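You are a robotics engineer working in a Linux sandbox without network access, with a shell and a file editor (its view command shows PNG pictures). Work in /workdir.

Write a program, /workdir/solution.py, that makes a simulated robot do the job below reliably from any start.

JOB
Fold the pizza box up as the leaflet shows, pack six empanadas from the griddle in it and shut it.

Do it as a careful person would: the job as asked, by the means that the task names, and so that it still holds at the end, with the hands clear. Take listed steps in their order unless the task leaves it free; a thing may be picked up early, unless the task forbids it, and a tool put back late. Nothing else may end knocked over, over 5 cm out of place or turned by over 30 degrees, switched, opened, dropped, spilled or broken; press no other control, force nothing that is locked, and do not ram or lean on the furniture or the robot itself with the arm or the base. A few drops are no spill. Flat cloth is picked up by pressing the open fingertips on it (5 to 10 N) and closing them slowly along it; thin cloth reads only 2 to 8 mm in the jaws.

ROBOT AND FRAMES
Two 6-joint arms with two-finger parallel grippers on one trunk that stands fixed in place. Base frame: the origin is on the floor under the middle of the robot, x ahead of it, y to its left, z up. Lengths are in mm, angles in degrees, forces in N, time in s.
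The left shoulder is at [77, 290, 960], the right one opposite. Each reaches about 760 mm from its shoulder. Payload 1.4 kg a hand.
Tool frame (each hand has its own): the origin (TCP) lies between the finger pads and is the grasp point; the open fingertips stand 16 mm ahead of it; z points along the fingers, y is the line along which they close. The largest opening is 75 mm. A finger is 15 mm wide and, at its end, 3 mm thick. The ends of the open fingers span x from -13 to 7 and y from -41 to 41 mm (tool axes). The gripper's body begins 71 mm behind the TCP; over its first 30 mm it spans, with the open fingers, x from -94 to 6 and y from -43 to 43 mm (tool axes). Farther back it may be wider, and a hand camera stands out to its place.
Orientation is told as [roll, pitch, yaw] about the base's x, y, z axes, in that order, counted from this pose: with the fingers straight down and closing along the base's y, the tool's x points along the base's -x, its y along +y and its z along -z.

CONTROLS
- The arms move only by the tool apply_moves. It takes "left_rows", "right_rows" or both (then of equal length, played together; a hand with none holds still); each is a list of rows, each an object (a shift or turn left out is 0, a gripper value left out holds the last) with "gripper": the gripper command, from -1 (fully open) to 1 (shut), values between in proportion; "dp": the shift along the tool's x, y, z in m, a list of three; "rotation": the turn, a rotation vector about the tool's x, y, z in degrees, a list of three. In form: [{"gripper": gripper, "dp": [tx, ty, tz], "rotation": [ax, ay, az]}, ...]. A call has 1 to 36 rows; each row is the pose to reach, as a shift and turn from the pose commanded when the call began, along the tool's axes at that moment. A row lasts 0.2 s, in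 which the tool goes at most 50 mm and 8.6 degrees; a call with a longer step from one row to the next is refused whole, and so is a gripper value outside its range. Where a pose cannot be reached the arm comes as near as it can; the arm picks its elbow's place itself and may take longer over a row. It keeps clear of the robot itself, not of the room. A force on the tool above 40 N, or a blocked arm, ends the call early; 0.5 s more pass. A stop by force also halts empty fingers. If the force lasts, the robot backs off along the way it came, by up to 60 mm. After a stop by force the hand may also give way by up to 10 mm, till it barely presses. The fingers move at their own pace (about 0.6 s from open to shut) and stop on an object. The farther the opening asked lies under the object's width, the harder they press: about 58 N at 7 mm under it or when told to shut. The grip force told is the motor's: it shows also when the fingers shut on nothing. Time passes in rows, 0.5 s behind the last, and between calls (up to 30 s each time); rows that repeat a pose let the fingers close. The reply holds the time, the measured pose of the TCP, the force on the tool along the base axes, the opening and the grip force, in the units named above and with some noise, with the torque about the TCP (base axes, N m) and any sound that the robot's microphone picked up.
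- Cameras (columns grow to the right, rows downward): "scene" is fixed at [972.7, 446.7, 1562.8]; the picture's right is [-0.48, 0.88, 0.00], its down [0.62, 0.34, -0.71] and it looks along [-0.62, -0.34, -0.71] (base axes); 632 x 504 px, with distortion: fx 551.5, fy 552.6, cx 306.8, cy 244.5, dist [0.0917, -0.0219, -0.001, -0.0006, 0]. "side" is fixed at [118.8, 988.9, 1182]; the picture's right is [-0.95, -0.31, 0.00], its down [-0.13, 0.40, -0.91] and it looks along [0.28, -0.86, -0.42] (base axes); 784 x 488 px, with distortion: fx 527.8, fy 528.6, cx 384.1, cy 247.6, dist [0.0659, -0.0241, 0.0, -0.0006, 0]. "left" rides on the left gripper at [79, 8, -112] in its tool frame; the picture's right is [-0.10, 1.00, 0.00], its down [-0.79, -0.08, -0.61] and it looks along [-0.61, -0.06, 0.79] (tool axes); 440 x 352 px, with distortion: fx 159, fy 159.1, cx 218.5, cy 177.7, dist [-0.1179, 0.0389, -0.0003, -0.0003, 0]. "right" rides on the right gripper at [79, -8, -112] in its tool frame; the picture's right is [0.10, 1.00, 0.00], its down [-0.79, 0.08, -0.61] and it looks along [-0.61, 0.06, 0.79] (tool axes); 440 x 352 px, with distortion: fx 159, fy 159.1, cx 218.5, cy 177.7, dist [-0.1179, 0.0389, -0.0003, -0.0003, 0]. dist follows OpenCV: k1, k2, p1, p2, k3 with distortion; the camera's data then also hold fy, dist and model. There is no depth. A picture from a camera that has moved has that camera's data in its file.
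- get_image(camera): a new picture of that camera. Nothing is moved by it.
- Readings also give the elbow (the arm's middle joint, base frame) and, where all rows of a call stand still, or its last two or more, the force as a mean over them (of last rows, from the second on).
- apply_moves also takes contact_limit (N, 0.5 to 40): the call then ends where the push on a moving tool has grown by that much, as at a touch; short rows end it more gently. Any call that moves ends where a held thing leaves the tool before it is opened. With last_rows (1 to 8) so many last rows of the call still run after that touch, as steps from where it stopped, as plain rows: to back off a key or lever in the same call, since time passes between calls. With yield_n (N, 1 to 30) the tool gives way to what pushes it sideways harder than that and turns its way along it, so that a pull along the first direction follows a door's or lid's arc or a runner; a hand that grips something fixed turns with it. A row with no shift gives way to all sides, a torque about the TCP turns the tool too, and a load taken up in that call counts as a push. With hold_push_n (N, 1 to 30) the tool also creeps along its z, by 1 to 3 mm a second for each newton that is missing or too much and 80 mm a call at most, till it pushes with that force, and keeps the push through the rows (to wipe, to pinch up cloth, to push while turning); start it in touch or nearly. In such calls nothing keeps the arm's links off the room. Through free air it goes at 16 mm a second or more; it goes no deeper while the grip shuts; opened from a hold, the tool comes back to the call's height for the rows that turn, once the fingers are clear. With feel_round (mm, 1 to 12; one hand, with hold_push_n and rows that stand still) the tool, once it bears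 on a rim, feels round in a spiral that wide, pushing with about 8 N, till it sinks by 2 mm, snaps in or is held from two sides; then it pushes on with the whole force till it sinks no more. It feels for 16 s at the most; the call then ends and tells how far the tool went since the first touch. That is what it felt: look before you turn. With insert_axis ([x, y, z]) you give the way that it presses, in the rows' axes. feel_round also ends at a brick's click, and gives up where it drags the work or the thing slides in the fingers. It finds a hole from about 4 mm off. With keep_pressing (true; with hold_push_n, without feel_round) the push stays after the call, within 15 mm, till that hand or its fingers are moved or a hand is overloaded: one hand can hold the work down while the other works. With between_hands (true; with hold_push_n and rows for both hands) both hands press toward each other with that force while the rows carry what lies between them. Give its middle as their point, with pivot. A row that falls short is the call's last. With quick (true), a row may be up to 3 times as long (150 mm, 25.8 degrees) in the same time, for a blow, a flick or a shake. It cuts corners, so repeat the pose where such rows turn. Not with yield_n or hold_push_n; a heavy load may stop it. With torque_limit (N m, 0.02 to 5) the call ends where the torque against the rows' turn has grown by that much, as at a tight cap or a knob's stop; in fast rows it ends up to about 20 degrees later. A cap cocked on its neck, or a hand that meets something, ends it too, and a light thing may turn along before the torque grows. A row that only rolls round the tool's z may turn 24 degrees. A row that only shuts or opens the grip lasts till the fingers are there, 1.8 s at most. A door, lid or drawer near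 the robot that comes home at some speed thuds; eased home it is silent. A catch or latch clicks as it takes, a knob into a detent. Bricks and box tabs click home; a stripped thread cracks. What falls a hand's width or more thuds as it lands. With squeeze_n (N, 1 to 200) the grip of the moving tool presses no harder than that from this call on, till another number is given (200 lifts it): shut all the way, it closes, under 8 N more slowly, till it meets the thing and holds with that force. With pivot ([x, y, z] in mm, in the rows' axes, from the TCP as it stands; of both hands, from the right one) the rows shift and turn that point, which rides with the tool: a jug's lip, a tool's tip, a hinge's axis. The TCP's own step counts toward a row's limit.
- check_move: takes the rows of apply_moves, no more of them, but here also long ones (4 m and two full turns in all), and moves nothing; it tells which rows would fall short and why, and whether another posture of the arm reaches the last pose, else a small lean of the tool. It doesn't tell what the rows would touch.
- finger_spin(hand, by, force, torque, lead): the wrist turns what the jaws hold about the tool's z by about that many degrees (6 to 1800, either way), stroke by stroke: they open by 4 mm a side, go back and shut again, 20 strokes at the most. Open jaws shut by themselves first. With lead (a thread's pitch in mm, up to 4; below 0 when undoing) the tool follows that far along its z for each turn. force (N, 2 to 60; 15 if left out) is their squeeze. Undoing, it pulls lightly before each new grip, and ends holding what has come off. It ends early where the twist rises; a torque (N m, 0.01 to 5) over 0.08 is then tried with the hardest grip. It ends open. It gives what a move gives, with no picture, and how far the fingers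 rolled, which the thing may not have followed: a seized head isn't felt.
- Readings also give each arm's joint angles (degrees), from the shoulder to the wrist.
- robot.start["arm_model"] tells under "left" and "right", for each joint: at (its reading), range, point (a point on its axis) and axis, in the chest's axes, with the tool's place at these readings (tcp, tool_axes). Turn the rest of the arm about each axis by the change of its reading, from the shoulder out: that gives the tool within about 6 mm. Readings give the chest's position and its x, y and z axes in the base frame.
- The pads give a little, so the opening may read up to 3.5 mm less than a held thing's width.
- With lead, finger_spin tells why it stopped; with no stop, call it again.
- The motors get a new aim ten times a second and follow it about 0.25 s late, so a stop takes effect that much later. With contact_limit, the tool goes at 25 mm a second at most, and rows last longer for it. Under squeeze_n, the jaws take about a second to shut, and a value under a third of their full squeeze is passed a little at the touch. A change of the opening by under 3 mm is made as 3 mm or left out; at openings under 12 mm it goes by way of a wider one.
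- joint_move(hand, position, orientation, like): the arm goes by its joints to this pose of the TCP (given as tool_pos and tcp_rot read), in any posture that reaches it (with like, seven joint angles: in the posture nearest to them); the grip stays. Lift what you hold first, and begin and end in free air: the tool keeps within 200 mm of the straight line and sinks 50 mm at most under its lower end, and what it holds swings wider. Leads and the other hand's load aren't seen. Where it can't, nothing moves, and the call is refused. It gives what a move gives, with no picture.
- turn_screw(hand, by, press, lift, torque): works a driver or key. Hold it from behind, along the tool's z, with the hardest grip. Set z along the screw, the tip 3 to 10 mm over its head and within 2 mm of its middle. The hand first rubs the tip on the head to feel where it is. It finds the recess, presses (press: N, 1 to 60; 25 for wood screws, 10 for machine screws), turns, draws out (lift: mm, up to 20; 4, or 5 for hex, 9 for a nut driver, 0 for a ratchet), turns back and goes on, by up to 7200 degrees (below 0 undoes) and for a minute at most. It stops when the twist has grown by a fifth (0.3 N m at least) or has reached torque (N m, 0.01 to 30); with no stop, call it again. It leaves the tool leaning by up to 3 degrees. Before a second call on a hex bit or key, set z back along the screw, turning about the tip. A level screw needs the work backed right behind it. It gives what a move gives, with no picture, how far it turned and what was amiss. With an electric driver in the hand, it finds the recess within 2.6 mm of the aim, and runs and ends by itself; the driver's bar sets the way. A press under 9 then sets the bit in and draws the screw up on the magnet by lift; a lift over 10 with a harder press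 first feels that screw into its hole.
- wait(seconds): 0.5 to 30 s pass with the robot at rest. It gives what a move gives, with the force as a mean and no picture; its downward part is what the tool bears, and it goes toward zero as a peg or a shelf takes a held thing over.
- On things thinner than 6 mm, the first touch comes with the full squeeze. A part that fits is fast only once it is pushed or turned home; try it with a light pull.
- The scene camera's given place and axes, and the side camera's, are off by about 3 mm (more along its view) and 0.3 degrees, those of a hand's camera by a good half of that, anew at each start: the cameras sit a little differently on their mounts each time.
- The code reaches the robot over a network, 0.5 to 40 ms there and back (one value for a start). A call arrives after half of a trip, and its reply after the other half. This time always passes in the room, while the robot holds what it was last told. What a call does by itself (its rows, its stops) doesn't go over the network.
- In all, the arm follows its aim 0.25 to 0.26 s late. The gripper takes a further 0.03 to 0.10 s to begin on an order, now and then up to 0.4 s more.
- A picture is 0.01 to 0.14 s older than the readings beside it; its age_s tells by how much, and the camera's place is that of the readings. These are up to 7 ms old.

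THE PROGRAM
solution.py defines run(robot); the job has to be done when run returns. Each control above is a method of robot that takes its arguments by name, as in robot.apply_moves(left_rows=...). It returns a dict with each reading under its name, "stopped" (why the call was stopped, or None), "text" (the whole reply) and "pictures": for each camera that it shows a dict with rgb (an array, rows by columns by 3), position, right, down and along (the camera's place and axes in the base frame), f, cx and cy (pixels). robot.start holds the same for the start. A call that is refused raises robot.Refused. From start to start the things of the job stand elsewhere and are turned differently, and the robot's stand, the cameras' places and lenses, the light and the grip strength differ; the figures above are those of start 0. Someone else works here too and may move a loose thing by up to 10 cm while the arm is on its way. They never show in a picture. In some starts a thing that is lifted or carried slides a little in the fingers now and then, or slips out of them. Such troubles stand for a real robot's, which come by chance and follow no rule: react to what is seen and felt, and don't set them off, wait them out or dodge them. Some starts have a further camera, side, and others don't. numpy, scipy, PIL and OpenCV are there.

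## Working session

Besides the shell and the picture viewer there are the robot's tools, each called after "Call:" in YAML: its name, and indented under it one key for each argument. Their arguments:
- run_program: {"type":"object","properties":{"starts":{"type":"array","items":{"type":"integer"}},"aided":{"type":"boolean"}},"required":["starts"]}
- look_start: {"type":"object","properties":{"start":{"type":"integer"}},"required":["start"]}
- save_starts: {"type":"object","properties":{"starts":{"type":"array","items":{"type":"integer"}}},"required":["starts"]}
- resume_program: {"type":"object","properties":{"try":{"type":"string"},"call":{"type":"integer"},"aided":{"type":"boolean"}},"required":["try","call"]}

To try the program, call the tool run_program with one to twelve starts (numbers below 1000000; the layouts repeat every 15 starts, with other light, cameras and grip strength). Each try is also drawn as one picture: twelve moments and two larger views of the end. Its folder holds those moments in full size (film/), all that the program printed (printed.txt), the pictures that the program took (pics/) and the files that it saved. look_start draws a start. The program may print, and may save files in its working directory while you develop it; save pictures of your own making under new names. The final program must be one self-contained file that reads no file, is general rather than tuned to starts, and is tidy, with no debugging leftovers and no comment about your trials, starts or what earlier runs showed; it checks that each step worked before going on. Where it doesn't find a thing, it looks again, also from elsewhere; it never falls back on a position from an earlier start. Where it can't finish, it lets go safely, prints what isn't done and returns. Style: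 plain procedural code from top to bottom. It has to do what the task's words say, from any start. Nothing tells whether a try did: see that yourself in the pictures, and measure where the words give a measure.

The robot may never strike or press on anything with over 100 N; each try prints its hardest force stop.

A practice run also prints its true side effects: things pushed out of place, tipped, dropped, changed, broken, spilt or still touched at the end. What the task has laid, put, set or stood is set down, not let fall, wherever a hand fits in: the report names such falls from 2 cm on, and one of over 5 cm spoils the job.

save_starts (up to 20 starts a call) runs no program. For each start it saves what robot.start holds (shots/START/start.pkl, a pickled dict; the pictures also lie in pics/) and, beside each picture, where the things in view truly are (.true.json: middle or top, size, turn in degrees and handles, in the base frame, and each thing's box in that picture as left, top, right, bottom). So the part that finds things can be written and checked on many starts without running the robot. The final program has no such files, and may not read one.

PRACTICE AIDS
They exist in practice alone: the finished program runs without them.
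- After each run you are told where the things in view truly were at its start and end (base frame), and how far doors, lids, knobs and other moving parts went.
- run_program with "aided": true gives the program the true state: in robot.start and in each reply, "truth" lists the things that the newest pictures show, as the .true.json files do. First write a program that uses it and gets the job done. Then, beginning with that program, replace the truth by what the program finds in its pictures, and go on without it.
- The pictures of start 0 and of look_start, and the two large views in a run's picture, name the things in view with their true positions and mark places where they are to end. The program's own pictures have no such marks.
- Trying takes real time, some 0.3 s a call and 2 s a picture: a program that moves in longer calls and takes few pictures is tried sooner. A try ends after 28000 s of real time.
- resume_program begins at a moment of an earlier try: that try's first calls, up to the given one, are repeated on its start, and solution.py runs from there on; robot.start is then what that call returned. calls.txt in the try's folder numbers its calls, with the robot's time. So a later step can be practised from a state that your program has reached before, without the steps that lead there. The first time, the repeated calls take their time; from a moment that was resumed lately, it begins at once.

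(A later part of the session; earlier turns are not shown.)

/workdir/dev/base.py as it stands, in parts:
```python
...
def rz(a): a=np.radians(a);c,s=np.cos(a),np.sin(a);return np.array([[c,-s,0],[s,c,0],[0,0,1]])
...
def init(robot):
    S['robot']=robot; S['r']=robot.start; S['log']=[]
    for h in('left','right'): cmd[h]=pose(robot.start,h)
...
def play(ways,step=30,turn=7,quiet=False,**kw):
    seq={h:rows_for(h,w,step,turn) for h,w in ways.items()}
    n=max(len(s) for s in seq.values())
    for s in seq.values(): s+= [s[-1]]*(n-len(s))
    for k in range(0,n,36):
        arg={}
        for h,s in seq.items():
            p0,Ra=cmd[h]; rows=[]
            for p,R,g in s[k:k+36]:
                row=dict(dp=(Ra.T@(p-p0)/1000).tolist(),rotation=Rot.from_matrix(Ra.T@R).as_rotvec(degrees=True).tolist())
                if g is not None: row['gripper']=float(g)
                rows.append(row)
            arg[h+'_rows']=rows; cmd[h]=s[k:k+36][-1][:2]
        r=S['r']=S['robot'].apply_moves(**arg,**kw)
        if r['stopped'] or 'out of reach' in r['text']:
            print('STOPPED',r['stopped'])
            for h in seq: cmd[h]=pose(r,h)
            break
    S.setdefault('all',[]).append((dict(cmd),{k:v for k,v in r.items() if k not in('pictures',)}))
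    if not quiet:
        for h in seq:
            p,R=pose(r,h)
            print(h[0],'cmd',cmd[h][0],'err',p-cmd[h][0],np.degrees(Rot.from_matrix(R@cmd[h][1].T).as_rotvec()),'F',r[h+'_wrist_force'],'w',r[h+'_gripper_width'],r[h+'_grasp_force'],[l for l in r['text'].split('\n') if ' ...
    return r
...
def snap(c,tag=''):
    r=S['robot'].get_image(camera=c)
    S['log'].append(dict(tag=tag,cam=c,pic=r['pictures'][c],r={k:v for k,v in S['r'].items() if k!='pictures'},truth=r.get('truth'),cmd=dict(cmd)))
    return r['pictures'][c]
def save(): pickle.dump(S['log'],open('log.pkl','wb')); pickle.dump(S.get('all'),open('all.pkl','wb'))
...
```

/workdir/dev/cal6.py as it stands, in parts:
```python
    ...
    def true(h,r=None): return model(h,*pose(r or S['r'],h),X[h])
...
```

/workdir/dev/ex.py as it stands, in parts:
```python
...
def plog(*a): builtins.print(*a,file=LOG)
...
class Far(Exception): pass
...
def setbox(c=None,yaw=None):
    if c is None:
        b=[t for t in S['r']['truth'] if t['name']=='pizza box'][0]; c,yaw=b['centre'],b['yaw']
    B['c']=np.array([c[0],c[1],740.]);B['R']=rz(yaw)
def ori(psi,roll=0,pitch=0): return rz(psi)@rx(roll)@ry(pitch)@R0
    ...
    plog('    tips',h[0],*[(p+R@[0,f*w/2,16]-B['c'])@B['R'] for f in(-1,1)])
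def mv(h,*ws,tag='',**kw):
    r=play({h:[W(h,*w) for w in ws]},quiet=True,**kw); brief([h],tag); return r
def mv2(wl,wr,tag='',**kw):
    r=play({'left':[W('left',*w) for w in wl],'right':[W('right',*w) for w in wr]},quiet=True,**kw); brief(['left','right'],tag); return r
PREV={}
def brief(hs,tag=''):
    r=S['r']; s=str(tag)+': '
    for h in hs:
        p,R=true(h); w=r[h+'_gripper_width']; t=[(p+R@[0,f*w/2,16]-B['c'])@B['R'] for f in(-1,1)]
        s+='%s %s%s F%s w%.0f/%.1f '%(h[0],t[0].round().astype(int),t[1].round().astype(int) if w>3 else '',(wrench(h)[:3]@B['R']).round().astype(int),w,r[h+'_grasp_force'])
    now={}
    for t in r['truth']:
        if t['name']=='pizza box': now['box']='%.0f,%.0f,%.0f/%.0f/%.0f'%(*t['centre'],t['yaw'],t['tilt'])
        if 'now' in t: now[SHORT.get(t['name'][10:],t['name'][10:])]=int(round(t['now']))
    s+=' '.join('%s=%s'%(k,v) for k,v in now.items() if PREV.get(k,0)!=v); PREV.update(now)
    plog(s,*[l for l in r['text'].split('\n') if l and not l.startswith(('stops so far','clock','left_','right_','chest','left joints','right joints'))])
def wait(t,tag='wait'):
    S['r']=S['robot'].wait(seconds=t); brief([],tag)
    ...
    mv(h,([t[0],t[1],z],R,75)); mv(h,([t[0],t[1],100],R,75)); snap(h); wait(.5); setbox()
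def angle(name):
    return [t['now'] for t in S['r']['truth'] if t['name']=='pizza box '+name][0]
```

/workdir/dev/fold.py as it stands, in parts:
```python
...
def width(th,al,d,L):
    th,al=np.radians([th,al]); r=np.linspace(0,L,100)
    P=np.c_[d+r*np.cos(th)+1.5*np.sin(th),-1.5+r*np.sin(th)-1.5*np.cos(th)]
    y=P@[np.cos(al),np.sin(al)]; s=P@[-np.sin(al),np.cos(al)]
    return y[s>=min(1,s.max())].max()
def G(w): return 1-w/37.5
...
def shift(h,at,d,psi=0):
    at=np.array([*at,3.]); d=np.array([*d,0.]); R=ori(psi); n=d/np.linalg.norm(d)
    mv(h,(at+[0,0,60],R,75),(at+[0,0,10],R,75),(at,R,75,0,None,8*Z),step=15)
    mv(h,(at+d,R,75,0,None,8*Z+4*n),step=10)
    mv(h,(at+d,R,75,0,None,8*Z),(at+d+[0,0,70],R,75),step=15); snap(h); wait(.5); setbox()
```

Call:
run_program:
  starts: [6]
  aided: true

```text
start 6: the program ran to its end; ended at 67 s after 39 calls; force stops 0; side effects: wj box is still touched; picture: runs/023_start6/film.png
truly, at the start (base frame, mm): pizza box middle [408.0, 156.0, 741.0], turned 8.0 degrees; empanada middle [358.0, -203.0, 757.0], turned -6.0 degrees; pizza box inside top [408.0, 158.0, 743.0], turned 8.0 degrees; empanada middle [460.0, -205.0, 757.0], turned 5.0 degrees; empanada middle [359.0, -125.0, 757.0], turned 3.0 degrees; empanada middle [563.0, -207.0, 757.0], turned -3.0 degrees; empanada middle [462.0, -127.0, 757.0], turned -4.0 degrees; empanada middle [565.0, -129.0, 757.0], turned 4.0 degrees; pizza box left side middle [283.0, 138.0, 741.0], turned to 0.0 degrees (shut 90.0, open 0.0); pizza box left front ear middle [301.0, 12.0, 741.0], turned to -0.0 degrees (shut 90.0, open 0.0); pizza box front wall middle [427.0, 30.0, 741.0], turned to -0.0 degrees (shut 90.0, open 0.0); pizza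 box wall top middle [431.0, 2.0, 741.0], turned to -0.0 degrees (shut 90.0, open 0.0); pizza box inner wall middle [435.0, -27.0, 741.0], turned to 0.0 degrees (shut 90.0, open 0.0); pizza box left back ear middle [265.0, 263.0, 741.0], turned to 0.0 degrees (shut 90.0, open 0.0); pizza box back wall middle [390.0, 282.0, 741.0], turned to -0.0 degrees (shut 90.0, open 0.0); griddle middle [461.0, -168.0, 745.0], turned -91.0 degrees
truly, at the end (base frame, mm): pizza box middle [377.0, 160.0, 741.0], turned 8.0 degrees; empanada middle [358.0, -203.0, 757.0], turned -6.0 degrees; pizza box inside top [377.0, 161.0, 743.0], turned 8.0 degrees; empanada middle [460.0, -205.0, 757.0], turned 5.0 degrees; empanada middle [359.0, -125.0, 757.0], turned 3.0 degrees; empanada middle [563.0, -207.0, 757.0], turned -3.0 degrees; empanada middle [462.0, -127.0, 757.0], turned -4.0 degrees; empanada middle [565.0, -129.0, 757.0], turned 4.0 degrees; pizza box front wall middle [395.0, 34.0, 742.0], turned to 0.0 degrees (shut 90.0, open 0.0); pizza box wall top middle [399.0, 5.0, 742.0], turned to -0.0 degrees (shut 90.0, open 0.0); pizza box right side middle [485.0, 175.0, 766.0], turned to 71.8 degrees (shut 90.0, open 0.0); pizza box right back ear middle [468.0, 301.0, 766.0], turned to -1.4 degrees (shut 90.0, open 0.0); pizza box inner wall middle [403.0, -23.0, 742.0], turned to -0.0 degrees (shut 90.0, open 0.0); pizza box left front ear middle [269.0, 15.0, 742.0], turned to 0.1 degrees (shut 90.0, open 0.0); pizza box left side middle [251.0, 142.0, 742.0], turned to 0.0 degrees (shut 90.0, open 0.0); pizza box right front ear middle [504.0, 49.0, 766.0], turned to -1.4 degrees (shut 90.0, open 0.0)
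truly, parts that move: pizza box left side turns from 90 (shut) to 0 (open) degrees: 0 at the start, 0 to 0 on the way, 0 at the end; pizza box left front ear turns from 90 (shut) to 0 (open) degrees: -0 at the start, -0 to 0.1 on the way, 0.1 at the end; pizza box front wall turns from 90 (shut) to 0 (open) degrees: -0 at the start, -0 to 0.1 on the way, 0 at the end; pizza box wall top turns from 90 (shut) to 0 (open) degrees: -0 at the start, -0 to -0 on the way, -0 at the end; pizza box inner wall turns from 90 (shut) to 0 (open) degrees: 0 at the start, 0 to 0 on the way, -0 at the end; pizza box left back ear turns from 90 (shut) to 0 (open) degrees: 0 at the start, 0 to 0 on the way, 0 at the end; pizza box back wall turns from 90 (shut) to 0 (open) degrees: -0 at the start, -0 to -0 on the way, 0 at the end; pizza box right back ear turns from 90 (shut) to 0 (open) degrees: 0 at the start, -1.4 to 0 on the way, -1.4 at the end
```

```bash
cd /workdir; cat runs/023*/log.txt
```

```text
: l [ 0 41  2][  0 116   2] F[ 5 -1 -8] w75/0.0 box=408,156,741/8/0
: l [-28  52   2][-28 127   2] F[-8  3 -7] w75/0.0 box=389,160,741/8/0
: l [-31  52  69][-32 127  69] F[-2  1  2] w75/0.1 box=389,160,742/8/0
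wait: 
--- crack right side 24 17 -10
: l [90 59 26][164  59  16] F[-16   5  -2] w75/0.2 
: l [82 60 11][156  60   1] F[-8  2 -2] w75/0.0 
: l [82 62  1][157  61  -2] F[ -9   3 -26] w74/0.1 box=389,160,741/8/0
: l [84 61  1][150  61  -2] F[ -5   2 -26] w67/10.5 
: l [77 61  0][134  61  24] F[ -4   0 -24] w62/8.0 RS=35
open: l [82 60 49][151  60  79] F[-4  2  1] w75/0.0 box=388,160,742/8/0 RS=11
--- crack right side 24 17 -10
: l [88 58 26][162  58  16] F[ 7 -1 -1] w75/0.0 
: l [80 59 11][154  59   1] F[-2  0 -2] w75/0.1 
: l [79 60  0][153  59  -3] F[ -6   2 -26] w75/0.0 box=388,160,741/8/0
: l [81 60  1][149  60  -1] F[  8  -2 -26] w69/17.2 box=389,160,741/8/0 RS=12
: l [82 59 -1][129  59  20] F[  4  -2 -21] w51/4.9 box=381,159,741/8/0 RS=40
open: l [78 60 47][147  59  77] F[-2  0  1] w75/0.1 box=377,160,742/8/0 RS=20
: r [-18 -62  13] F[ 4  3 -1] w0/38.8 
: r [-25 -72  -1] F[ -2   0 -27] w0/38.9 box=377,160,741/8/0
: l [139  59  11][190  59  11] F[11 -2 -3] w51/0.3 RS=12
25: l [132  60  10][148  61   9] F[-1  0 -3] w15/7.9 
35: l [136  61  16][146  61  15] F[-7  1 -3] w10/22.2 RS=20
45: l [136  60  20][144  61  19] F[-12   2  -2] w8/14.7 RS=24
55: l [135  60  22][143  60  22] F[-2 -1 -1] w8/10.8 RS=27
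65: l [133  61  28][138  61  29] F[-2 -1 -2] w5/17.6 RS=36
120: l [131  60  32][136  60  32] F[-7  0  0] w5/16.4 RS=41
110: l [127  61  35][132  61  36] F[-6 -1  0] w5/13.3 RS=46
100: l [123  61  39][127  61  40] F[-6 -1 -1] w4/14.2 RS=53
90: l [117  61  43][121  61  44] F[-5 -2 -3] w3/16.0 RS=62
80: l [109  61  47] F[-8 -1 -5] w3/14.2 RS=72
70: l [98 61 49] F[-7 -2 -7] w2/15.5 RS=87
60: l [79 61 46] F[-6 -1 -7] w2/16.3 RS=109
50: l [60 61 36] F[-7  0 -2] w3/18.5 RBE=-1 RS=135 RFE=-1
STOPPED stopped in row 8 (left hand): the held thing left the tool; the commanded pose is now the measured one
: l [72 63 44] F[0 0 0] w0/45.0 RS=124 stopped in row 8 (left hand): the held thing left the tool; the commanded pose is now the measured one
: l [138  60  96] F[18 -5  5] w0/44.6 RS=72
wait: 
```

```bash
cd /workdir
python3 - <<'E'
s=open('/workdir/dev/ex.py').read()
s=s.replace("""        b=[t for t in S['r']['truth'] if t['name']=='pizza box'][0]; c,yaw=b['centre'],b['yaw']
""","""        T={t['name']:t for t in S['r']['truth']}; P=[];Q=[]
        for n,uv in(('',(0,0)),(' left side',(-101.5,0)),(' right side',(101.5,0)),(' front wall',(0,-101.5)),(' back wall',(0,101.5))):
            t=T.get('pizza box'+n)
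            if t: P.append(uv);Q.append(t.get('pivot',t['centre'])[:2])
        if T.get('pizza box back wall',{'now':0})['now']<1 and T.get('pizza box lid',{'now':0})['now']<1:
            for n,uv in((' lid',(0,154)),(' lid flap',(0,346))):
                t=T.get('pizza box'+n)
                if t: P.append(uv);Q.append(t['pivot'][:2])
        if len(P)<2: plog('nobox'); return
        P=np.array(P,float)@[1,1j];Q=np.array(Q)@[1,1j]; a=np.angle(((Q-Q.mean())*np.conj(P-P.mean())).sum())
        if abs(P-P.mean()).max()<60 and 'pizza box' in T: a=np.radians(T['pizza box']['yaw'])
        z=Q.mean()-P.mean()*np.exp(1j*a); c=[z.real,z.imag]; yaw=np.degrees(a)
""")
s=s.replace("""def angle(name):
    return [t['now'] for t in S['r']['truth'] if t['name']=='pizza box '+name][0]""","""ANG={}
def angle(name):
    for t in S['r']['truth']:
        if 'now' in t: ANG[t['name'][10:]]=t['now']
    return ANG.get(name,0)""")
s=s.replace("""    now={}
""","""    now={}; angle('')
""")
open('/workdir/dev/ex.py','w').write(s)
E
python3 - <<'E'
import json
d=json.load(open('/workdir/shots/6/pics/000_side.true.json'))
import numpy as np
a=np.radians(8.3)
for c in('scene','side','left','right'):
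  for t in json.load(open('/workdir/shots/6/pics/000_%s.true.json'%c))['things']:
    if 'pivot' in t:
        p=np.array(t['pivot'][:2])-[408,156]; print(t['name'],(p@[[np.cos(a),-np.sin(a)],[np.sin(a),np.cos(a)]]).round(1))
E
cat >> dev/fold.py <<'E'
def straddle(h,hinge,psi,name,L,al=40,D=24,sq=14,pitch=0,end=170,flip=1):
    e=np.array(hinge,float); d3=rz(psi)@[0,1,0]; fi=-flip
    O=lambda a: ori(psi,a,pitch)@rz(0 if flip>0 else 180)
    s=angle(name); d=min(L+7,71-L*np.cos(np.radians(s)))
    zt=6*abs(np.sin(np.radians(pitch))); at=[*(e-d*d3[:2]),zt+2]
    plog('--- straddle',name,s,'d%.0f'%d)
    mv(h,([*at[:2],70],O(0),75,fi),squeeze_n=sq)
    a0=-2.3 if s<20 else 0
    mv(h,([*at[:2],12],O(a0),75,fi),(at,O(a0),75,fi,None,D*Z,2*Z*(s<20)),step=12)
    s0=L*np.sin(np.radians(s))+2; way=[]
    for a in np.linspace(0,al,7):
        th=a+np.degrees(np.arcsin(min(1,(s0+d*np.sin(np.radians(a)))/L))); w=width(th,a,d,L)
        if s>50 : th=s+(90+al-s)*a/al; w=width(th,a,d,L)
        way.append((at,O(a),w,fi,G(w-(12 if s<27 else 4)),D*Z))
    if s<27: mv(h,(at,O(a0),way[0][2],fi,way[0][4],D*Z,2*Z*(s<20)))
    mv(h,*way[1:],turn=8,tag='th%.0f'%th); a=al
    if s>=27:
        t1=end if d>L+4 else 100+al
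        w0=S['r'][h+'_gripper_width']; way=[]
        for t in np.linspace(th,t1,7)[1:]:
            a=al if t<135 or d<=L+4 else al*(1-0.65*(t-135)/(end-135))
            way.append((at,O(a),max(3,width(t,a,d,L)),fi,None,D*Z*(1-0.5*(t>135)),12*Z*(t>135)))
        mv(h,*way[:3],tag='mid');mv(h,*way[3:],tag='th%.0f'%t1)
    w=S['r'][h+'_gripper_width']
    mv(h,*[(at,O(a),x,fi,None,6*Z) for x in np.linspace(w,75,4)[1:]],(at,O(0),75,fi,None,6*Z),([*at[:2],90],O(0),75,fi),turn=8,tag='open'); snap(h); wait(.5); setbox()
def foldup(h,hinge,psi,name,L,goal=80,**kw):
    for i in range(8):
        if angle(name)>goal: break
        straddle(h,hinge,psi,name,L,**kw)
E
cat > solution.py <<'E'
import sys; sys.path.insert(0,'/workdir/dev')
from fold import *
def run(robot):
    init(robot); setbox(); h='left'
    shift(h,(0,80),(-25,10))
    try: foldup(h,(101.5,50),-90,'right side',51.8,pitch=-10)
    except Far: pass
    try: foldup(h,(-101.5,50),90,'left side',51.8,flip=-1,al=35)
    except Far: pass
    save()
E
```

```text
pizza box left side [-101.     0.6]
pizza box left front ear [-127.4  -97.6]
pizza box front wall [   0.4 -101.1]
pizza box wall top [  -0.  -152.6]
pizza box inner wall [  -0.  -159.7]
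pizza box left back ear [-127.1   98.4]
pizza box back wall [  0.7 102. ]
pizza box left side [-101.     0.6]
pizza box left front ear [-127.4  -97.6]
pizza box front wall [   0.4 -101.1]
pizza box wall top [  -0.  -152.6]
pizza box inner wall [  -0.  -159.7]
pizza box left back ear [-127.1   98.4]
pizza box back wall [  0.7 102. ]
pizza box left side [-101.     0.6]
pizza box left front ear [-127.4  -97.6]
pizza box front wall [   0.4 -101.1]
pizza box wall top [  -0.  -152.6]
pizza box inner wall [  -0.  -159.7]
pizza box left back ear [-127.1   98.4]
pizza box back wall [  0.7 102. ]
pizza box left side [-101.     0.6]
pizza box left front ear [-127.4  -97.6]
pizza box front wall [   0.4 -101.1]
pizza box wall top [  -0.  -152.6]
pizza box inner wall [  -0.  -159.7]
pizza box left back ear [-127.1   98.4]
pizza box back wall [  0.7 102. ]
```

Call:
run_program:
  starts: [6]
  aided: true

```text
start 6: the program ran to its end; ended at 179 s after 121 calls; force stops 11, the hardest at 68 N; side effects: wj box right side is still touched; picture: runs/024_start6/film.png
truly, at the start (base frame, mm): pizza box middle [408.0, 156.0, 741.0], turned 8.0 degrees; empanada middle [358.0, -203.0, 757.0], turned -6.0 degrees; pizza box inside top [408.0, 158.0, 743.0], turned 8.0 degrees; empanada middle [460.0, -205.0, 757.0], turned 5.0 degrees; empanada middle [359.0, -125.0, 757.0], turned 3.0 degrees; empanada middle [563.0, -207.0, 757.0], turned -3.0 degrees; empanada middle [462.0, -127.0, 757.0], turned -4.0 degrees; empanada middle [565.0, -129.0, 757.0], turned 4.0 degrees; pizza box left side middle [283.0, 138.0, 741.0], turned to 0.0 degrees (shut 90.0, open 0.0); pizza box left front ear middle [301.0, 12.0, 741.0], turned to -0.0 degrees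 (shut 90.0, open 0.0); pizza box front wall middle [427.0, 30.0, 741.0], turned to -0.0 degrees (shut 90.0, open 0.0); pizza box wall top middle [431.0, 2.0, 741.0], turned to -0.0 degrees (shut 90.0, open 0.0); pizza box inner wall middle [435.0, -27.0, 741.0], turned to 0.0 degrees (shut 90.0, open 0.0); pizza box left back ear middle [265.0, 263.0, 741.0], turned to 0.0 degrees (shut 90.0, open 0.0); pizza box back wall middle [390.0, 282.0, 741.0], turned to -0.0 degrees (shut 90.0, open 0.0); griddle middle [461.0, -168.0, 745.0], turned -91.0 degrees
truly, at the end (base frame, mm): pizza box middle [186.0, 100.0, 674.0], turned 55.0 degrees; empanada middle [358.0, -203.0, 757.0], turned -6.0 degrees; pizza box inside top [184.0, 101.0, 674.0], turned 55.0 degrees; empanada middle [460.0, -205.0, 757.0], turned 5.0 degrees; empanada middle [359.0, -125.0, 757.0], turned 3.0 degrees; empanada middle [563.0, -207.0, 757.0], turned -3.0 degrees; empanada middle [462.0, -127.0, 757.0], turned -4.0 degrees; empanada middle [565.0, -129.0, 757.0], turned 4.0 degrees; pizza box right side middle [247.0, 190.0, 739.0], turned to 2.0 degrees (shut 90.0, open 0.0); pizza box right back ear middle [188.0, 279.0, 672.0], turned to 0.9 degrees (shut 90.0, open 0.0); pizza box back wall middle [127.0, 190.0, 606.0], turned to -2.1 degrees (shut 90.0, open 0.0); pizza box right front ear middle [307.0, 100.0, 807.0], turned to -0.9 degrees (shut 90.0, open 0.0); pizza box front wall middle [245.0, 10.0, 742.0], turned to 0.3 degrees (shut 90.0, open 0.0); pizza box wall top middle [258.0, -10.0, 758.0], turned to 0.1 degrees (shut 90.0, open 0.0); pizza box left side middle [123.0, 10.0, 610.0], turned to -0.4 degrees (shut 90.0, open 0.0); pizza box inner wall middle [272.0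, -30.0, 773.0], turned to 0.1 degrees (shut 90.0, open 0.0)
truly, parts that move: pizza box left side turns from 90 (shut) to 0 (open) degrees: 0 at the start, -8.7 to 0.1 on the way, -0.4 at the end; pizza box left front ear turns from 90 (shut) to 0 (open) degrees: -0 at the start, -0 to 0.2 on the way, 0.2 at the end; pizza box front wall turns from 90 (shut) to 0 (open) degrees: -0 at the start, -0 to 0.3 on the way, 0.3 at the end; pizza box wall top turns from 90 (shut) to 0 (open) degrees: -0 at the start, -0 to 0.1 on the way, 0.1 at the end; pizza box inner wall turns from 90 (shut) to 0 (open) degrees: 0 at the start, 0 to 0.1 on the way, 0.1 at the end; pizza box left back ear turns from 90 (shut) to 0 (open) degrees: 0 at the start, 0 to 0 on the way, 0 at the end; pizza box back wall turns from 90 (shut) to 0 (open) degrees: -0 at the start, -2.7 to 0.2 on the way, -2.1 at the end; pizza box right back ear turns from 90 (shut) to 0 (open) degrees: 0 at the start, -0.8 to 0.9 on the way, 0.9 at the end
```

```bash
cd /workdir; grep -v '^wait' runs/024*/log.txt | cut -c1-150
```

```text
: l [ 0 41  2][  0 116   2] F[ 4 -1 -8] w75/0.0 box=408,156,741/8/0
: l [-23  53   2][-23 128   2] F[-9  3 -7] w75/0.0 box=392,161,741/8/0
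: l [-26  52  69][-26 127  69] F[1 0 3] w75/0.1 box=392,161,742/8/0
--- straddle right side 0.0 d19
: l [82 51 71][157  52  71] F[ 7 -2  1] w75/0.1 
: l [81 51  1][155  51  -2] F[ 10  -3 -25] w75/0.1 box=392,161,741/8/0
: l [82 51  1][152  52  -2] F[  2   0 -25] w70/9.3 box=393,161,741/8/0
STOPPED stopped in row 6 (left hand): the held thing left the tool; the commanded pose is now the measured one
th56: l [87 51  5][128  51  39] F[0 0 0] w53/0.1 box=391,161,742/8/0 RS=23 stopped in row 6 (left hand): the held thing left the tool; the commanded p
open: l [75 54 75][149  54  70] F[-29   8   0] w75/0.0 box=387,161,742/8/0
--- straddle right side 22.7 d23
: l [73 55 57][148  54  53] F[-35   9   1] w75/0.1 
: l [72 54  1][147  53   0] F[  5  -2 -24] w75/0.2 box=386,160,741/8/0 RS=17
: l [71 54  1][145  54  -1] F[  1  -1 -23] w74/9.5 RS=18
STOPPED stopped in row 6 (left hand): the arm was blocked; the commanded pose is now the measured one
th85: l [76 56  5][115  56  37] F[0 0 0] w51/0.1 box=371,159,742/8/0 RS=35 stopped in row 6 (left hand): the arm was blocked; the commanded pose is no
open: l [73 52 77][147  51  73] F[-35  11  -1] w75/0.1 box=372,158,742/8/0
--- straddle right side 34.9 d29
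: l [69 55 60][144  55  56] F[-36   9   0] w75/0.1 
: l [65 54  1][140  54  -2] F[ -4   1 -23] w75/1.0 box=371,158,741/8/0 RS=34
STOPPED stopped in row 6 (left hand): the arm was blocked; the commanded pose is now the measured one
th115: l [71 58  5][105  58  34] F[0 0 0] w44/0.6 box=338,158,741/5/0 RS=49 stopped in row 6 (left hand): the arm was blocked; the commanded pose is n
mid: l [62 59 -1][94 59 25] F[  1  -3 -34] w41/10.7 box=336,158,742/5/0 RS=50
STOPPED stopped in row 3 (left hand): the arm was blocked (hand on something outside); the commanded pose is now the measured one
th140: l [73 58 10][101  58  36] F[0 0 0] w39/0.2 box=336,158,741/5/0 RS=47 stopped in row 3 (left hand): the arm was blocked (hand on something outsi
open: l [66 52 75][141  51  71] F[-29   9   2] w75/0.1 RS=38
--- straddle right side 37.6 d30
: l [64 54 60][139  53  56] F[-18   4   3] w75/0.0 
: l [64 54  2][138  54  -1] F[ -8   1 -23] w75/0.0 box=335,158,741/5/0 RS=37
th130: l [54 57 -5][91 57 24] F[  2  -1 -39] w47/0.1 RS=105
mid: l [58 57 -5][75 56  8] F[  2   0 -29] w22/0.1 RS=132
STOPPED stopped in row 3 (left hand): the arm was blocked (hand on something outside); the commanded pose is now the measured one
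th140: l [77 54 10][91 53 23] F[0 0 0] w19/0.2 box=331,157,741/5/0 RS=117 RBE=-1 RFE=-1 stopped in row 3 (left hand): the arm was blocked (hand on som
open: l [58 54 72][132  53  66] F[-22   6   5] w75/0.1 box=328,157,741/5/0 RS=79
--- straddle right side 79.3 d59
: l [32 54 58][106  53  53] F[-26   8   5] w75/0.5 box=327,156,741/5/0
: l [43 54  2][117  53   1] F[ -9   3 -22] w74/0.0 box=294,160,741/2/0 RS=0 RBE=0 RFE=0 RW=1
STOPPED stopped in row 6 (left hand): the arm was blocked (hand on something outside); the commanded pose is now the measured one
th130: l [45 56  5][79 54 33] F[0 0 0] w44/0.1 box=293,160,741/2/0 RS=24 stopped in row 6 (left hand): the arm was blocked (hand on something outside)
mid: l [24 60 -3][53 58 10] F[  4  -1 -31] w32/0.1 box=285,160,741/2/0
th170: l [26 59 -2][51 59  3] F[ -2  -2 -25] w26/0.0 
open: l [38 53 79][112  52  75] F[-22   6   3] w75/0.0 box=285,159,742/2/0
--- straddle right side 23.8 d24
: l [73 50 65][148  50  62] F[-20   5   1] w75/0.1 
: l [76 52  2][150  51   1] F[ -5   2 -23] w74/0.0 RS=0 RBE=1
: l [79 51  2][148  51   2] F[ -9   3 -23] w69/9.2 
th87: l [71 53  0][105  52  24] F[ -4  -2 -34] w42/0.1 box=285,159,741/2/0 RS=22
open: l [69 54 80][144  53  76] F[-15   2   4] w75/0.0 box=277,159,742/2/0 RS=25
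--- straddle right side 25.0 d24
: l [71 54 65][145  53  61] F[-14   2   2] w75/0.1 
: l [75 52  2][150  51   1] F[ -6   1 -23] w75/0.1 box=277,158,741/2/0 RS=22
: l [75 52  2][146  51   0] F[-14   3 -22] w71/11.6 box=277,158,742/2/0
STOPPED stopped in row 6 (left hand): the arm was blocked (hand on something outside); the commanded pose is now the measured one
th89: l [88 55  9][120  55  37] F[0 0 0] w42/0.2 box=269,158,742/2/0 RS=42 stopped in row 6 (left hand): the arm was blocked (hand on something outsid
open: l [68 52 80][143  50  75] F[-20   7   4] w75/0.0 box=267,158,742/1/0 RS=38
--- straddle right side 37.7 d30
: l [63 52 63][137  51  58] F[-23   6   3] w75/0.0 
: l [70 50  2][145  49   2] F[ -3   2 -23] w74/0.1 box=264,157,742/1/0 RS=0
STOPPED stopped in row 6 (left hand): the arm was blocked (hand on something outside); the commanded pose is now the measured one
th130: l [74 52  8][92 51 23] F[0 0 0] w23/0.1 box=264,156,741/1/0 RS=21 stopped in row 6 (left hand): the arm was blocked (hand on something outside)
mid: l [56 59 -3][73 58 10] F[  3  -3 -46] w22/0.0 box=260,157,741/1/0
th140: l [56 59 -3][71 58  8] F[  4  -4 -42] w19/0.2 box=261,157,741/1/0
open: l [63 55 80][138  54  75] F[-13   1   5] w75/0.1 box=263,157,742/1/0
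--- straddle left side 0.0 d19
STOPPED None
: l [-91  53  78][-16  52  75] F[0 0 0] w75/0.1  left hand out of reach, approached as far as the arm can: row 6 (row 6: the arm would meet the robot'
STOPPED None
: l [-91  53  78][-16  52  74] F[0 0 0] w75/0.1  left hand out of reach, approached as far as the arm can: row 1 (row 1: the arm would meet the robot'
STOPPED None
: l [-84  53  77][-24  53  75] F[0 0 0] w60/0.0  left hand out of reach, approached as far as the arm can: row 1 (row 1: the arm would meet the robot'
STOPPED None
th50: l [-90  52  72][-30  52  69] F[0 0 0] w60/0.1  left hand out of reach, approached as far as the arm can: row 1 (row 1: the arm would meet the ro
STOPPED None
open: l [-91  52  72][-27  52  69] F[0 0 0] w65/0.0  left hand out of reach, approached as far as the arm can: row 1 (row 1: the arm would meet the ro
--- straddle left side 0.0 d19
STOPPED None
: l [-91  51  72][-16  50  71] F[0 0 0] w75/0.0  left hand out of reach, approached as far as the arm can: row 1 (row 1: the arm would meet the robot'
STOPPED None
: l [-91  51  72][-16  50  70] F[0 0 0] w75/0.1  left hand out of reach, approached as far as the arm can: row 1 (row 1: the arm would meet the robot'
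STOPPED None
: l [-89  51  72][-28  51  69] F[0 0 0] w61/0.1  left hand out of reach, approached as far as the arm can: row 1 (row 1: the arm would meet the robot'
STOPPED None
th50: l [-88  51  71][-30  51  69] F[0 0 0] w58/0.2  left hand out of reach, approached as far as the arm can: row 1 (row 1: the arm would meet the ro
STOPPED None
open: l [-91  52  71][-27  51  68] F[0 0 0] w64/0.1  left hand out of reach, approached as far as the arm can: row 1 (row 1: the arm would meet the ro
--- straddle left side 0.0 d19
STOPPED None
: l [-91  50  71][-17  48  69] F[0 0 0] w75/0.0  left hand out of reach, approached as far as the arm can: row 1 (row 1: the arm would meet the robot'
STOPPED stopped in row 7 (left hand): the force on the tool passed its limit at 56 N (the readings are from after the stop) (hand on the robot's body)
: l [-61  41  58][10 39 79] F[0 0 0] w75/0.1  stopped in row 7 (left hand): the force on the tool passed its limit at 56 N (the readings are from afte
STOPPED stopped in row 4 (left hand): the force on the tool passed its limit at 43 N (the readings are from after the stop) (hand on the robot's body)
: l [-55  38  50][ 5 36 70] F[0 0 0] w64/0.1  stopped in row 4 (left hand): the force on the tool passed its limit at 43 N (the readings are from afte
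STOPPED None
th50: l [-57  38  51][ 0 37 69] F[0 0 0] w60/0.0  left hand out of reach, approached as far as the arm can: row 1 (row 1: the arm would meet the robot
STOPPED None
open: l [-58  36  52][ 4 36 71] F[0 0 0] w65/0.0  left hand out of reach, approached as far as the arm can: row 1 (row 1: the arm would meet the robot
--- straddle left side 0.0 d19
: l [-84  27  79][-14  23 100] F[-23  -4  -6] w74/0.0 
STOPPED stopped in row 5 (left hand): the force on the tool passed its limit at 48 N (the readings are from after the stop) (hand on the robot's body)
: l [-74  28  78][ -4  23 105] F[0 0 0] w75/0.0  stopped in row 5 (left hand): the force on the tool passed its limit at 48 N (the readings are from a
STOPPED stopped in row 4 (left hand): the force on the tool passed its limit at 56 N (the readings are from after the stop) (hand on the robot's body)
: l [-66  28  71][-10  25  93] F[0 0 0] w60/0.0  stopped in row 4 (left hand): the force on the tool passed its limit at 56 N (the readings are from a
STOPPED stopped in row 5 (left hand): the force on the tool passed its limit at 46 N (the readings are from after the stop) (hand on the robot's body)
th50: l [-61  25  57][-4 22 75] F[0 0 0] w60/0.0  stopped in row 5 (left hand): the force on the tool passed its limit at 46 N (the readings are from 
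STOPPED None
open: l [-63  23  57][ 0 21 75] F[0 0 0] w65/0.0  left hand out of reach, approached as far as the arm can: row 1 (row 1: the arm would meet the robot
--- straddle left side 0.0 d19
: l [-83  21  78][-13  17  99] F[-19  -5  -4] w73/0.1 
STOPPED stopped in row 4 (left hand): the force on the tool passed its limit at 50 N (the readings are from after the stop) (hand on the robot's body)
: l [-73  20  78][ -3  15 104] F[0 0 0] w75/0.1  stopped in row 4 (left hand): the force on the tool passed its limit at 50 N (the readings are from a
STOPPED stopped in row 4 (left hand): the force on the tool passed its limit at 58 N (the readings are from after the stop) (hand on the robot's body)
: l [-63  18  66][-7 15 88] F[0 0 0] w60/0.1  stopped in row 4 (left hand): the force on the tool passed its limit at 58 N (the readings are from afte
STOPPED None
th50: l [-63  18  66][-7 14 88] F[0 0 0] w60/0.1  left hand out of reach, approached as far as the arm can: row 1 (row 1: the arm would meet the robot
STOPPED None
open: l [-64  17  66][-4 14 89] F[0 0 0] w65/0.0  left hand out of reach, approached as far as the arm can: row 1 (row 1: the arm would meet the robot
--- straddle left side 0.0 d19
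: l [-82  15  78][-12  12  99] F[-19   0  -1] w73/0.0 
STOPPED stopped in row 4 (left hand): the force on the tool passed its limit at 49 N (the readings are from after the stop) (hand on the robot's body)
: l [-73  14  77][ -4   9 103] F[0 0 0] w75/0.1  stopped in row 4 (left hand): the force on the tool passed its limit at 49 N (the readings are from a
STOPPED stopped in row 4 (left hand): the force on the tool passed its limit at 59 N (the readings are from after the stop) (hand on the robot's body)
: l [-64  15  67][-8 11 89] F[0 0 0] w60/0.0  stopped in row 4 (left hand): the force on the tool passed its limit at 59 N (the readings are from afte
STOPPED None
th50: l [-64  15  67][-8 11 89] F[0 0 0] w60/0.1  left hand out of reach, approached as far as the arm can: row 1 (row 1: the arm would meet the robot
STOPPED stopped in row 1 (left hand): the arm was blocked (hand on the robot's body); the commanded pose is now the measured one
open: l [-63  14  68][-3 11 92] F[0 0 0] w65/0.0  left hand out of reach, approached as far as the arm can: row 1 (row 1: the arm would meet the robot
--- straddle left side 0.0 d19
STOPPED None
: l [-63  13  69][ 6 10 98] F[0 0 0] w75/0.0  left hand out of reach, approached as far as the arm can: row 1 (row 1: the arm would meet the robot's b
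STOPPED stopped in row 8 (left hand): the force on the tool passed its limit at 46 N (the readings are from after the stop) (hand on the robot's body)
: l [-59  16  69][  9  12 100] F[0 0 0] w75/0.0  stopped in row 8 (left hand): the force on the tool passed its limit at 46 N (the readings are from a
STOPPED stopped in row 5 (left hand): the force on the tool passed its limit at 68 N (the readings are from after the stop) (hand on the robot's body)
: l [-56  19  63][ 0 17 87] F[0 0 0] w60/0.0  stopped in row 5 (left hand): the force on the tool passed its limit at 68 N (the readings are from afte
th50: l [-107   16  -10][-58   9 -34] F[13  5  2] w55/0.1 box=186,93,672/56/49 RS=3 BW=-2
STOPPED None
open: l [-112   19   -1][-58  13 -30] F[0 0 0] w61/0.1 box=190,95,671/58/50 RS=0 LS=-1 left hand out of reach, approached as far as the arm can: row 2
--- straddle left side -0.6 d19
STOPPED None
: l [29 85  0][ 67  39 -31] F[0 0 0] w67/0.0 box=185,96,678/56/45 BW=-1 LS=-9 left hand out of reach, approached as far as the arm can: row 1 (row 1: 
STOPPED None
: l [29 85  0][ 67  39 -31] F[0 0 0] w67/0.1  left hand out of reach, approached as far as the arm can: row 1 (row 1: the arm would meet the robot's b
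STOPPED None
: l [31 85  0][ 63  45 -28] F[0 0 0] w58/0.1 box=197,99,665/60/57 RS=3 RFE=-1 BW=-3 LS=0 left hand out of reach, approached as far as the arm can: row
STOPPED None
th49: l [31 85  0][ 63  45 -28] F[0 0 0] w58/0.2  left hand out of reach, approached as far as the arm can: row 1 (row 1: the arm would meet the robot
STOPPED None
open: l [31 85  0][ 66  42 -29] F[0 0 0] w63/0.1 box=186,100,674/55/47 RS=2 BW=-2 left hand out of reach, approached as far as the arm can: row 1 (row
```

```bash
cd /workdir
python3 - <<'E'
s=open('/workdir/dev/ex.py').read()
s=s.replace("quiet=True,**kw); brief([h],tag); return r","quiet=True,**kw); brief([h],tag); chk(r); return r")
s=s.replace("brief(['left','right'],tag); return r","brief(['left','right'],tag); chk(r); return r")
s=s.replace("PREV={}\n","PREV={}\ndef chk(r):\n    if 'out of reach' in r['text'] or (r['stopped'] and 'left the tool' not in r['stopped']): raise Far()\n")
s=s.replace("plog(s,*[l for l in","if tag!=None: plog(s,*[l[:90] for l in")
s=s.replace("def mv(h,*ws,tag='',","def mv(h,*ws,tag=None,").replace("def wait(t,tag='wait')","def wait(t,tag=None)")
s=s.replace("    s+=' '.join('%s=%s'%(k,v) for k,v in now.items() if PREV.get(k,0)!=v); PREV.update(now)","    if r['stopped'] or 'out of reach' in r['text']: tag=tag or ''\n    if tag is None: return\n    s+=' '.join('%s=%s'%(k,v) for k,v in now.items() if PREV.get(k,0)!=v); PREV.update(now)")
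open('/workdir/dev/ex.py','w').write(s)
s=open('/workdir/dev/base.py').read()
s=s.replace("            print('STOPPED',r['stopped'])\n","")
open('/workdir/dev/base.py','w').write(s)
E
cat > dev/fold.py <<'E'
from ex import *
Z=np.array([0,0,-1.])
def G(w): return 1-w/37.5
sin=lambda a: np.sin(np.radians(a)); cos=lambda a: np.cos(np.radians(a))
def shift(h,at,d,psi=0):
    at=np.array([*at,3.]); d=np.array([*d,0.]); R=ori(psi); n=d/np.linalg.norm(d)
    mv(h,(at+[0,0,70],R,75),(at+[0,0,10],R,75),(at,R,75,0,None,8*Z),step=15)
    mv(h,(at+d,R,75,0,None,8*Z+5*n),step=10)
    mv(h,(at+d,R,75,0,None,8*Z),(at+d+[0,0,70],R,75),step=15); snap(h); wait(.5); setbox()
class Flap:
    def __init__(s,h,hinge,psi,name,L,pitch=0,flip=1):
        s.h,s.name,s.L=h,name,L; s.e=np.array([*hinge,0.]); s.d=rz(psi)@[0,1,0]; s.o=flip
        s.O=lambda a: ori(psi,a,pitch)@rz(0 if flip>0 else 180); s.zt=6*abs(sin(pitch))
    def P(s,x,z): return s.e+x*s.d+[0,0,z+s.zt]
def crack(f,D=22,sq=16,top=24,turn=5):
    h,O,o,L=f.h,f.O,f.o,f.L; x=L*cos(angle(f.name))+4
    mv(h,(f.P(x-75,70),O(0),75,-o),squeeze_n=sq)
    mv(h,(f.P(x-75,14),O(-2.3),75,-o),(f.P(x-75,2),O(-2.3),75,-o,None,D*Z,2*Z),step=12)
    mv(h,(f.P(x-75,2),O(-2.3),70,-o,0.0,D*Z,2*Z),tag='close')
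    w=S['r'][h+'_gripper_width']
    mv(h,(f.P(x-75,2),O(top),w-2,-o,0.,D*Z),turn=turn,tag='crack')
    mv(h,(f.P(x-75,2),O(top),75,-o,None,5*Z),(f.P(x-75,8),O(0),75,-o),(f.P(x-75,70),O(0),75,-o),turn=8); snap(h); wait(.5,'rest'); setbox()
def grab(f,sq=30,al=42):
    h,O,o,L=f.h,f.O,f.o,f.L; t0=angle(f.name); s=min(28,L*sin(t0)-1); plog('--- grab',f.name,t0,s)
    X=lambda t: L*cos(t)+1.5*sin(t); Zt=lambda t: 1.5+L*sin(t)-1.5*cos(t)-s; Wd=lambda t: s*cos(t)/sin(t)+3/sin(t)
    mv(h,(f.P(X(t0)+5,70),O(0),75,o),squeeze_n=sq)
    mv(h,(f.P(X(t0)+5,max(Zt(t0),0)),O(-3),75,o,None,1*Z),step=15,tag='in')
    w0=min(70,Wd(t0)+2)
    mv(h,(f.P(X(t0),max(Zt(t0),0)),O(-3),w0,o,None,1*Z),(f.P(X(t0)-1,max(Zt(t0),0)),O(-3),w0,o,None,1*Z),step=3,tag='near')
    ts=t0+(90-t0)*np.linspace(0,1,9)[1:]**1.5; way=[(f.P(X(t),Zt(t)),O(0),Wd(t),o,G(Wd(t)-2) if t<80 else 1,2*Z) for t in ts]
    mv(h,*way[:3],tag='th%.0f'%ts[2]); mv(h,*way[3:6],tag='th%.0f'%ts[5]); mv(h,*way[6:],way[-1],tag='th90')
    r=L-s; T=lambda t,r=r: f.P(r*cos(t)+1.5*sin(t),1.5+r*sin(t)-1.5*cos(t))
    mv(h,*[(T(90+a),O(a),3,o,1,3*Z) for a in np.linspace(0,al,8)[1:]],tag='rolled',turn=8); snap(h)
    t=90+al; zt=T(t)[2]-f.zt; way=[]
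    for a in np.linspace(al,np.degrees(np.arcsin((zt-7)/75)),6):
        way.append((T(t),O(a),min(75,(zt-7)/sin(a)),o,None,8*Z))
    mv(h,*way,turn=8,tag='opened')
    way=[(T(x),O(np.degrees(np.arcsin(max(0,T(x)[2]-f.zt-7)/75))),75,o,None,12*Z) for x in np.linspace(t,178,7)[1:]]
    mv(h,*way,turn=8,tag='flat'); snap(h)
    mv(h,*[(T(x,r),O(12),75,o) for x in(150,120,100)],(f.P(40,r),O(5),75,o),(f.P(40,90),O(0),75,o),turn=8,step=15); snap(h); wait(.5,'rest'); setbox()
def foldup(f,goal=80):
    plog('=====',f.name)
    for i in range(5):
        a=angle(f.name)
        if a>goal: break
        crack(f) if a<13 else grab(f)
E
cat > solution.py <<'E'
import sys; sys.path.insert(0,'/workdir/dev')
from fold import *
def run(robot):
    init(robot); setbox(); h='left'
    try:
        foldup(Flap(h,(0,346),0,'lid flap',44.3))
        foldup(Flap(h,(97.1,255),-90,'right lid wing',44))
    except Far: pass
    save()
E
```

```text
(no output)
```

Call:
run_program:
  starts: [6]
  aided: true

```text
start 6: the program ran to its end; ended at 157 s after 112 calls; force stops 0; side effects: wj tin was pushed out of place; picture: runs/025_start6/film.png
truly, at the start (base frame, mm): pizza box middle [408.0, 156.0, 741.0], turned 8.0 degrees; empanada middle [358.0, -203.0, 757.0], turned -6.0 degrees; pizza box inside top [408.0, 158.0, 743.0], turned 8.0 degrees; empanada middle [460.0, -205.0, 757.0], turned 5.0 degrees; empanada middle [359.0, -125.0, 757.0], turned 3.0 degrees; empanada middle [563.0, -207.0, 757.0], turned -3.0 degrees; empanada middle [462.0, -127.0, 757.0], turned -4.0 degrees; empanada middle [565.0, -129.0, 757.0], turned 4.0 degrees; pizza box left side middle [283.0, 138.0, 741.0], turned to 0.0 degrees (shut 90.0, open 0.0); pizza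 box left front ear middle [301.0, 12.0, 741.0], turned to -0.0 degrees (shut 90.0, open 0.0); pizza box front wall middle [427.0, 30.0, 741.0], turned to -0.0 degrees (shut 90.0, open 0.0); pizza box wall top middle [431.0, 2.0, 741.0], turned to -0.0 degrees (shut 90.0, open 0.0); pizza box inner wall middle [435.0, -27.0, 741.0], turned to 0.0 degrees (shut 90.0, open 0.0); pizza box left back ear middle [265.0, 263.0, 741.0], turned to 0.0 degrees (shut 90.0, open 0.0); pizza box back wall middle [390.0, 282.0, 741.0], turned to -0.0 degrees (shut 90.0, open 0.0); griddle middle [461.0, -168.0, 745.0], turned -91.0 degrees
truly, at the end (base frame, mm): pizza box middle [343.0, 77.0, 741.0], turned 21.0 degrees; empanada middle [369.0, -268.0, 757.0], turned 2.0 degrees; pizza box inside top [343.0, 79.0, 743.0], turned 21.0 degrees; empanada middle [472.0, -256.0, 757.0], turned 13.0 degrees; empanada middle [360.0, -190.0, 757.0], turned 11.0 degrees; empanada middle [574.0, -244.0, 757.0], turned 6.0 degrees; empanada middle [462.0, -179.0, 757.0], turned 4.0 degrees; empanada middle [564.0, -167.0, 757.0], turned 13.0 degrees; pizza box right lid wing middle [352.0, 350.0, 760.0], turned to 69.9 degrees (shut 90.0, open 0.0); pizza box right back ear middle [418.0, 240.0, 742.0], turned to 0.0 degrees (shut 90.0, open 0.0); pizza box lid middle [256.0, 310.0, 741.0], turned to 0.0 degrees (shut 90.0, open 0.0); pizza box lid flap middle [219.0, 408.0, 761.0], turned to 68.1 degrees (shut 90.0, open 0.0); pizza box back wall middle [299.0, 196.0, 741.0], turned to -0.0 degrees (shut 90.0, open 0.0); pizza box right side middle [462.0, 122.0, 742.0], turned to 0.1 degrees (shut 90.0, open 0.0); pizza box left lid wing middle [145.0, 273.0, 742.0], turned to 0.2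 degrees (shut 90.0, open 0.0); griddle middle [468.0, -222.0, 745.0], turned -82.0 degrees
truly, parts that move: pizza box left side turns from 90 (shut) to 0 (open) degrees: 0 at the start, 0 to 0 on the way, 0 at the end; pizza box left front ear turns from 90 (shut) to 0 (open) degrees: -0 at the start, -0 to -0 on the way, -0 at the end; pizza box front wall turns from 90 (shut) to 0 (open) degrees: -0 at the start, -0 to -0 on the way, -0 at the end; pizza box wall top turns from 90 (shut) to 0 (open) degrees: -0 at the start, -0 to -0 on the way, -0 at the end; pizza box inner wall turns from 90 (shut) to 0 (open) degrees: 0 at the start, 0 to 0 on the way, 0 at the end; pizza box left back ear turns from 90 (shut) to 0 (open) degrees: 0 at the start, 0 to 0 on the way, 0 at the end; pizza box back wall turns from 90 (shut) to 0 (open) degrees: -0 at the start, -0.1 to -0 on the way, -0 at the end; pizza box lid flap turns from 90 (shut) to 0 (open) degrees: 0 at the start, 0 to 130.7 on the way, 68.1 at the end
```

```bash
cd /workdir; head -50 runs/025*/log.txt | cut -c1-150
```

```text
===== lid flap
close: l [  2 323   0][  2 390  -2] F[ -1  -1 -23] w67/15.5 box=408,158,742/8/0
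crack: l [  4 328   1][  3 375  22] F[  2  -2 -20] w52/6.3 box=409,154,741/8/0 lid flap=34
rest: box=409,151,741/8/0 lid flap=16
--- grab lid flap 15.5 10.838660060266777
in: l [ -1 318   6][ -1 393   2] F[ 2  2 -2] w75/0.1 
near: l [  1 335   4][  2 387   2] F[-2  0 -1] w52/0.0 box=409,151,742/8/0
th33: l [ -2 359   8][ -2 381   8] F[3 2 0] w22/0.1 box=409,144,742/8/0 lid flap=17
th64: l [  1 360  24][  1 366  24] F[-7 -3  1] w7/0.1 box=410,139,742/8/0 lid flap=16
th90: l [  1 347  27] F[-8 -4  2] w0/44.6 
rolled: l [  0 320  18] F[ 3 -3 -2] w0/44.6 
opened: l [  2 260   2][  2 331  23] F[ 2 -3 -5] w74/0.0 box=410,122,742/7/0
flat: l [  3 254   2][  3 328   5] F[  2  -4 -11] w74/0.1 box=410,118,742/7/0 lid flap=12
rest: 
close: l [  2 320   1][  2 389  -2] F[  1   0 -23] w69/5.9 box=410,119,742/7/0
crack: l [  4 329   1][  4 373  20] F[ -1  -2 -19] w48/6.1 box=410,113,742/7/0 lid flap=46
rest: box=410,112,742/7/0 lid flap=24
--- grab lid flap 23.5 16.664583753388406
in: l [  1 317   5][  1 391   1] F[ 1  1 -1] w75/0.0 
near: l [  0 336   2][  0 386   0] F[1 1 0] w50/0.0 
th39: l [  2 355  11][  2 379  11] F[ 1  1 -2] w24/3.4 box=409,111,742/6/0 lid flap=38
th67: l [  1 353  23][  1 363  23] F[ 0 -1 -1] w10/11.9 box=408,110,742/6/0 lid flap=63
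th90: l [  2 345  27] F[-8 -4 -1] w2/34.1 box=413,114,742/7/0 lid flap=88
rolled: l [  1 326  18] F[ 3 -3 -3] w2/34.3 box=411,111,742/7/0 lid flap=130
opened: l [  2 268   2][  2 340  21] F[ 5 -3 -5] w75/0.1 box=412,93,742/7/0 lid flap=76
flat: l [  3 260   2][  3 334   5] F[  7  -3 -12] w74/0.0 box=413,88,742/7/0 lid flap=72
rest: lid flap=65
--- grab lid flap 65.2 28
in: l [  0 294  18][  0 368  14] F[ 0  2 -2] w75/0.1 
near: l [  1 343  13][  1 365  12] F[-1  1  0] w22/0.0 
th71: l [  2 350  13][  2 360  13] F[-3 -1 -1] w10/1.1 box=412,91,742/7/0 lid flap=73
th81: l [  0 350  13] F[2 0 0] w2/29.8 box=412,95,742/7/0 lid flap=90
th90: l [  0 346  13] F[ 0 -1  0] w2/30.3 box=413,91,742/7/0
rolled: l [  0 335   8] F[ 6 -5 -3] w2/30.2 box=413,88,742/7/0 lid flap=131
opened: l [  5 263   3][  5 338   9] F[-2 -3 -5] w75/0.6 box=415,73,742/7/0 lid flap=81
flat: l [  5 262   2][  5 336   2] F[  3  -3 -11] w75/0.0 lid flap=79
rest: box=414,73,742/7/0 lid flap=68
===== right lid wing
close: l [ 69 252   0][139 252  -3] F[  4   0 -24] w70/15.5 box=415,73,742/7/0
crack: l [ 67 253   0][112 254  18] F[  3  -1 -23] w49/0.0 RW=6
rest: 
close: l [ 71 249   0][140 249  -3] F[ -5   2 -23] w69/16.1 box=417,73,742/7/0
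crack: l [ 68 249  -1][122 249  21] F[  2   1 -21] w58/5.0 box=416,73,742/7/0 RW=44
rest: box=415,73,742/7/0 RW=19
--- grab right lid wing 19.4 13.615089802882943
in: l [ 66 254   6][141 254   1] F[ 3  0 -1] w75/0.0 
near: l [ 86 253   3][136 253   0] F[ 5  0 -1] w50/0.0 
th36: l [105 254  10][128 254  10] F[-4  1 -2] w23/9.3 box=411,74,742/7/0 RW=33
th65: l [ 98 255  22][109 255  22] F[-1  0 -1] w11/20.7 box=402,75,742/7/0 RW=53
th90: l [ 86 256  30] F[ 7 -1 -2] w2/42.3 box=403,77,742/7/0 RW=87
```

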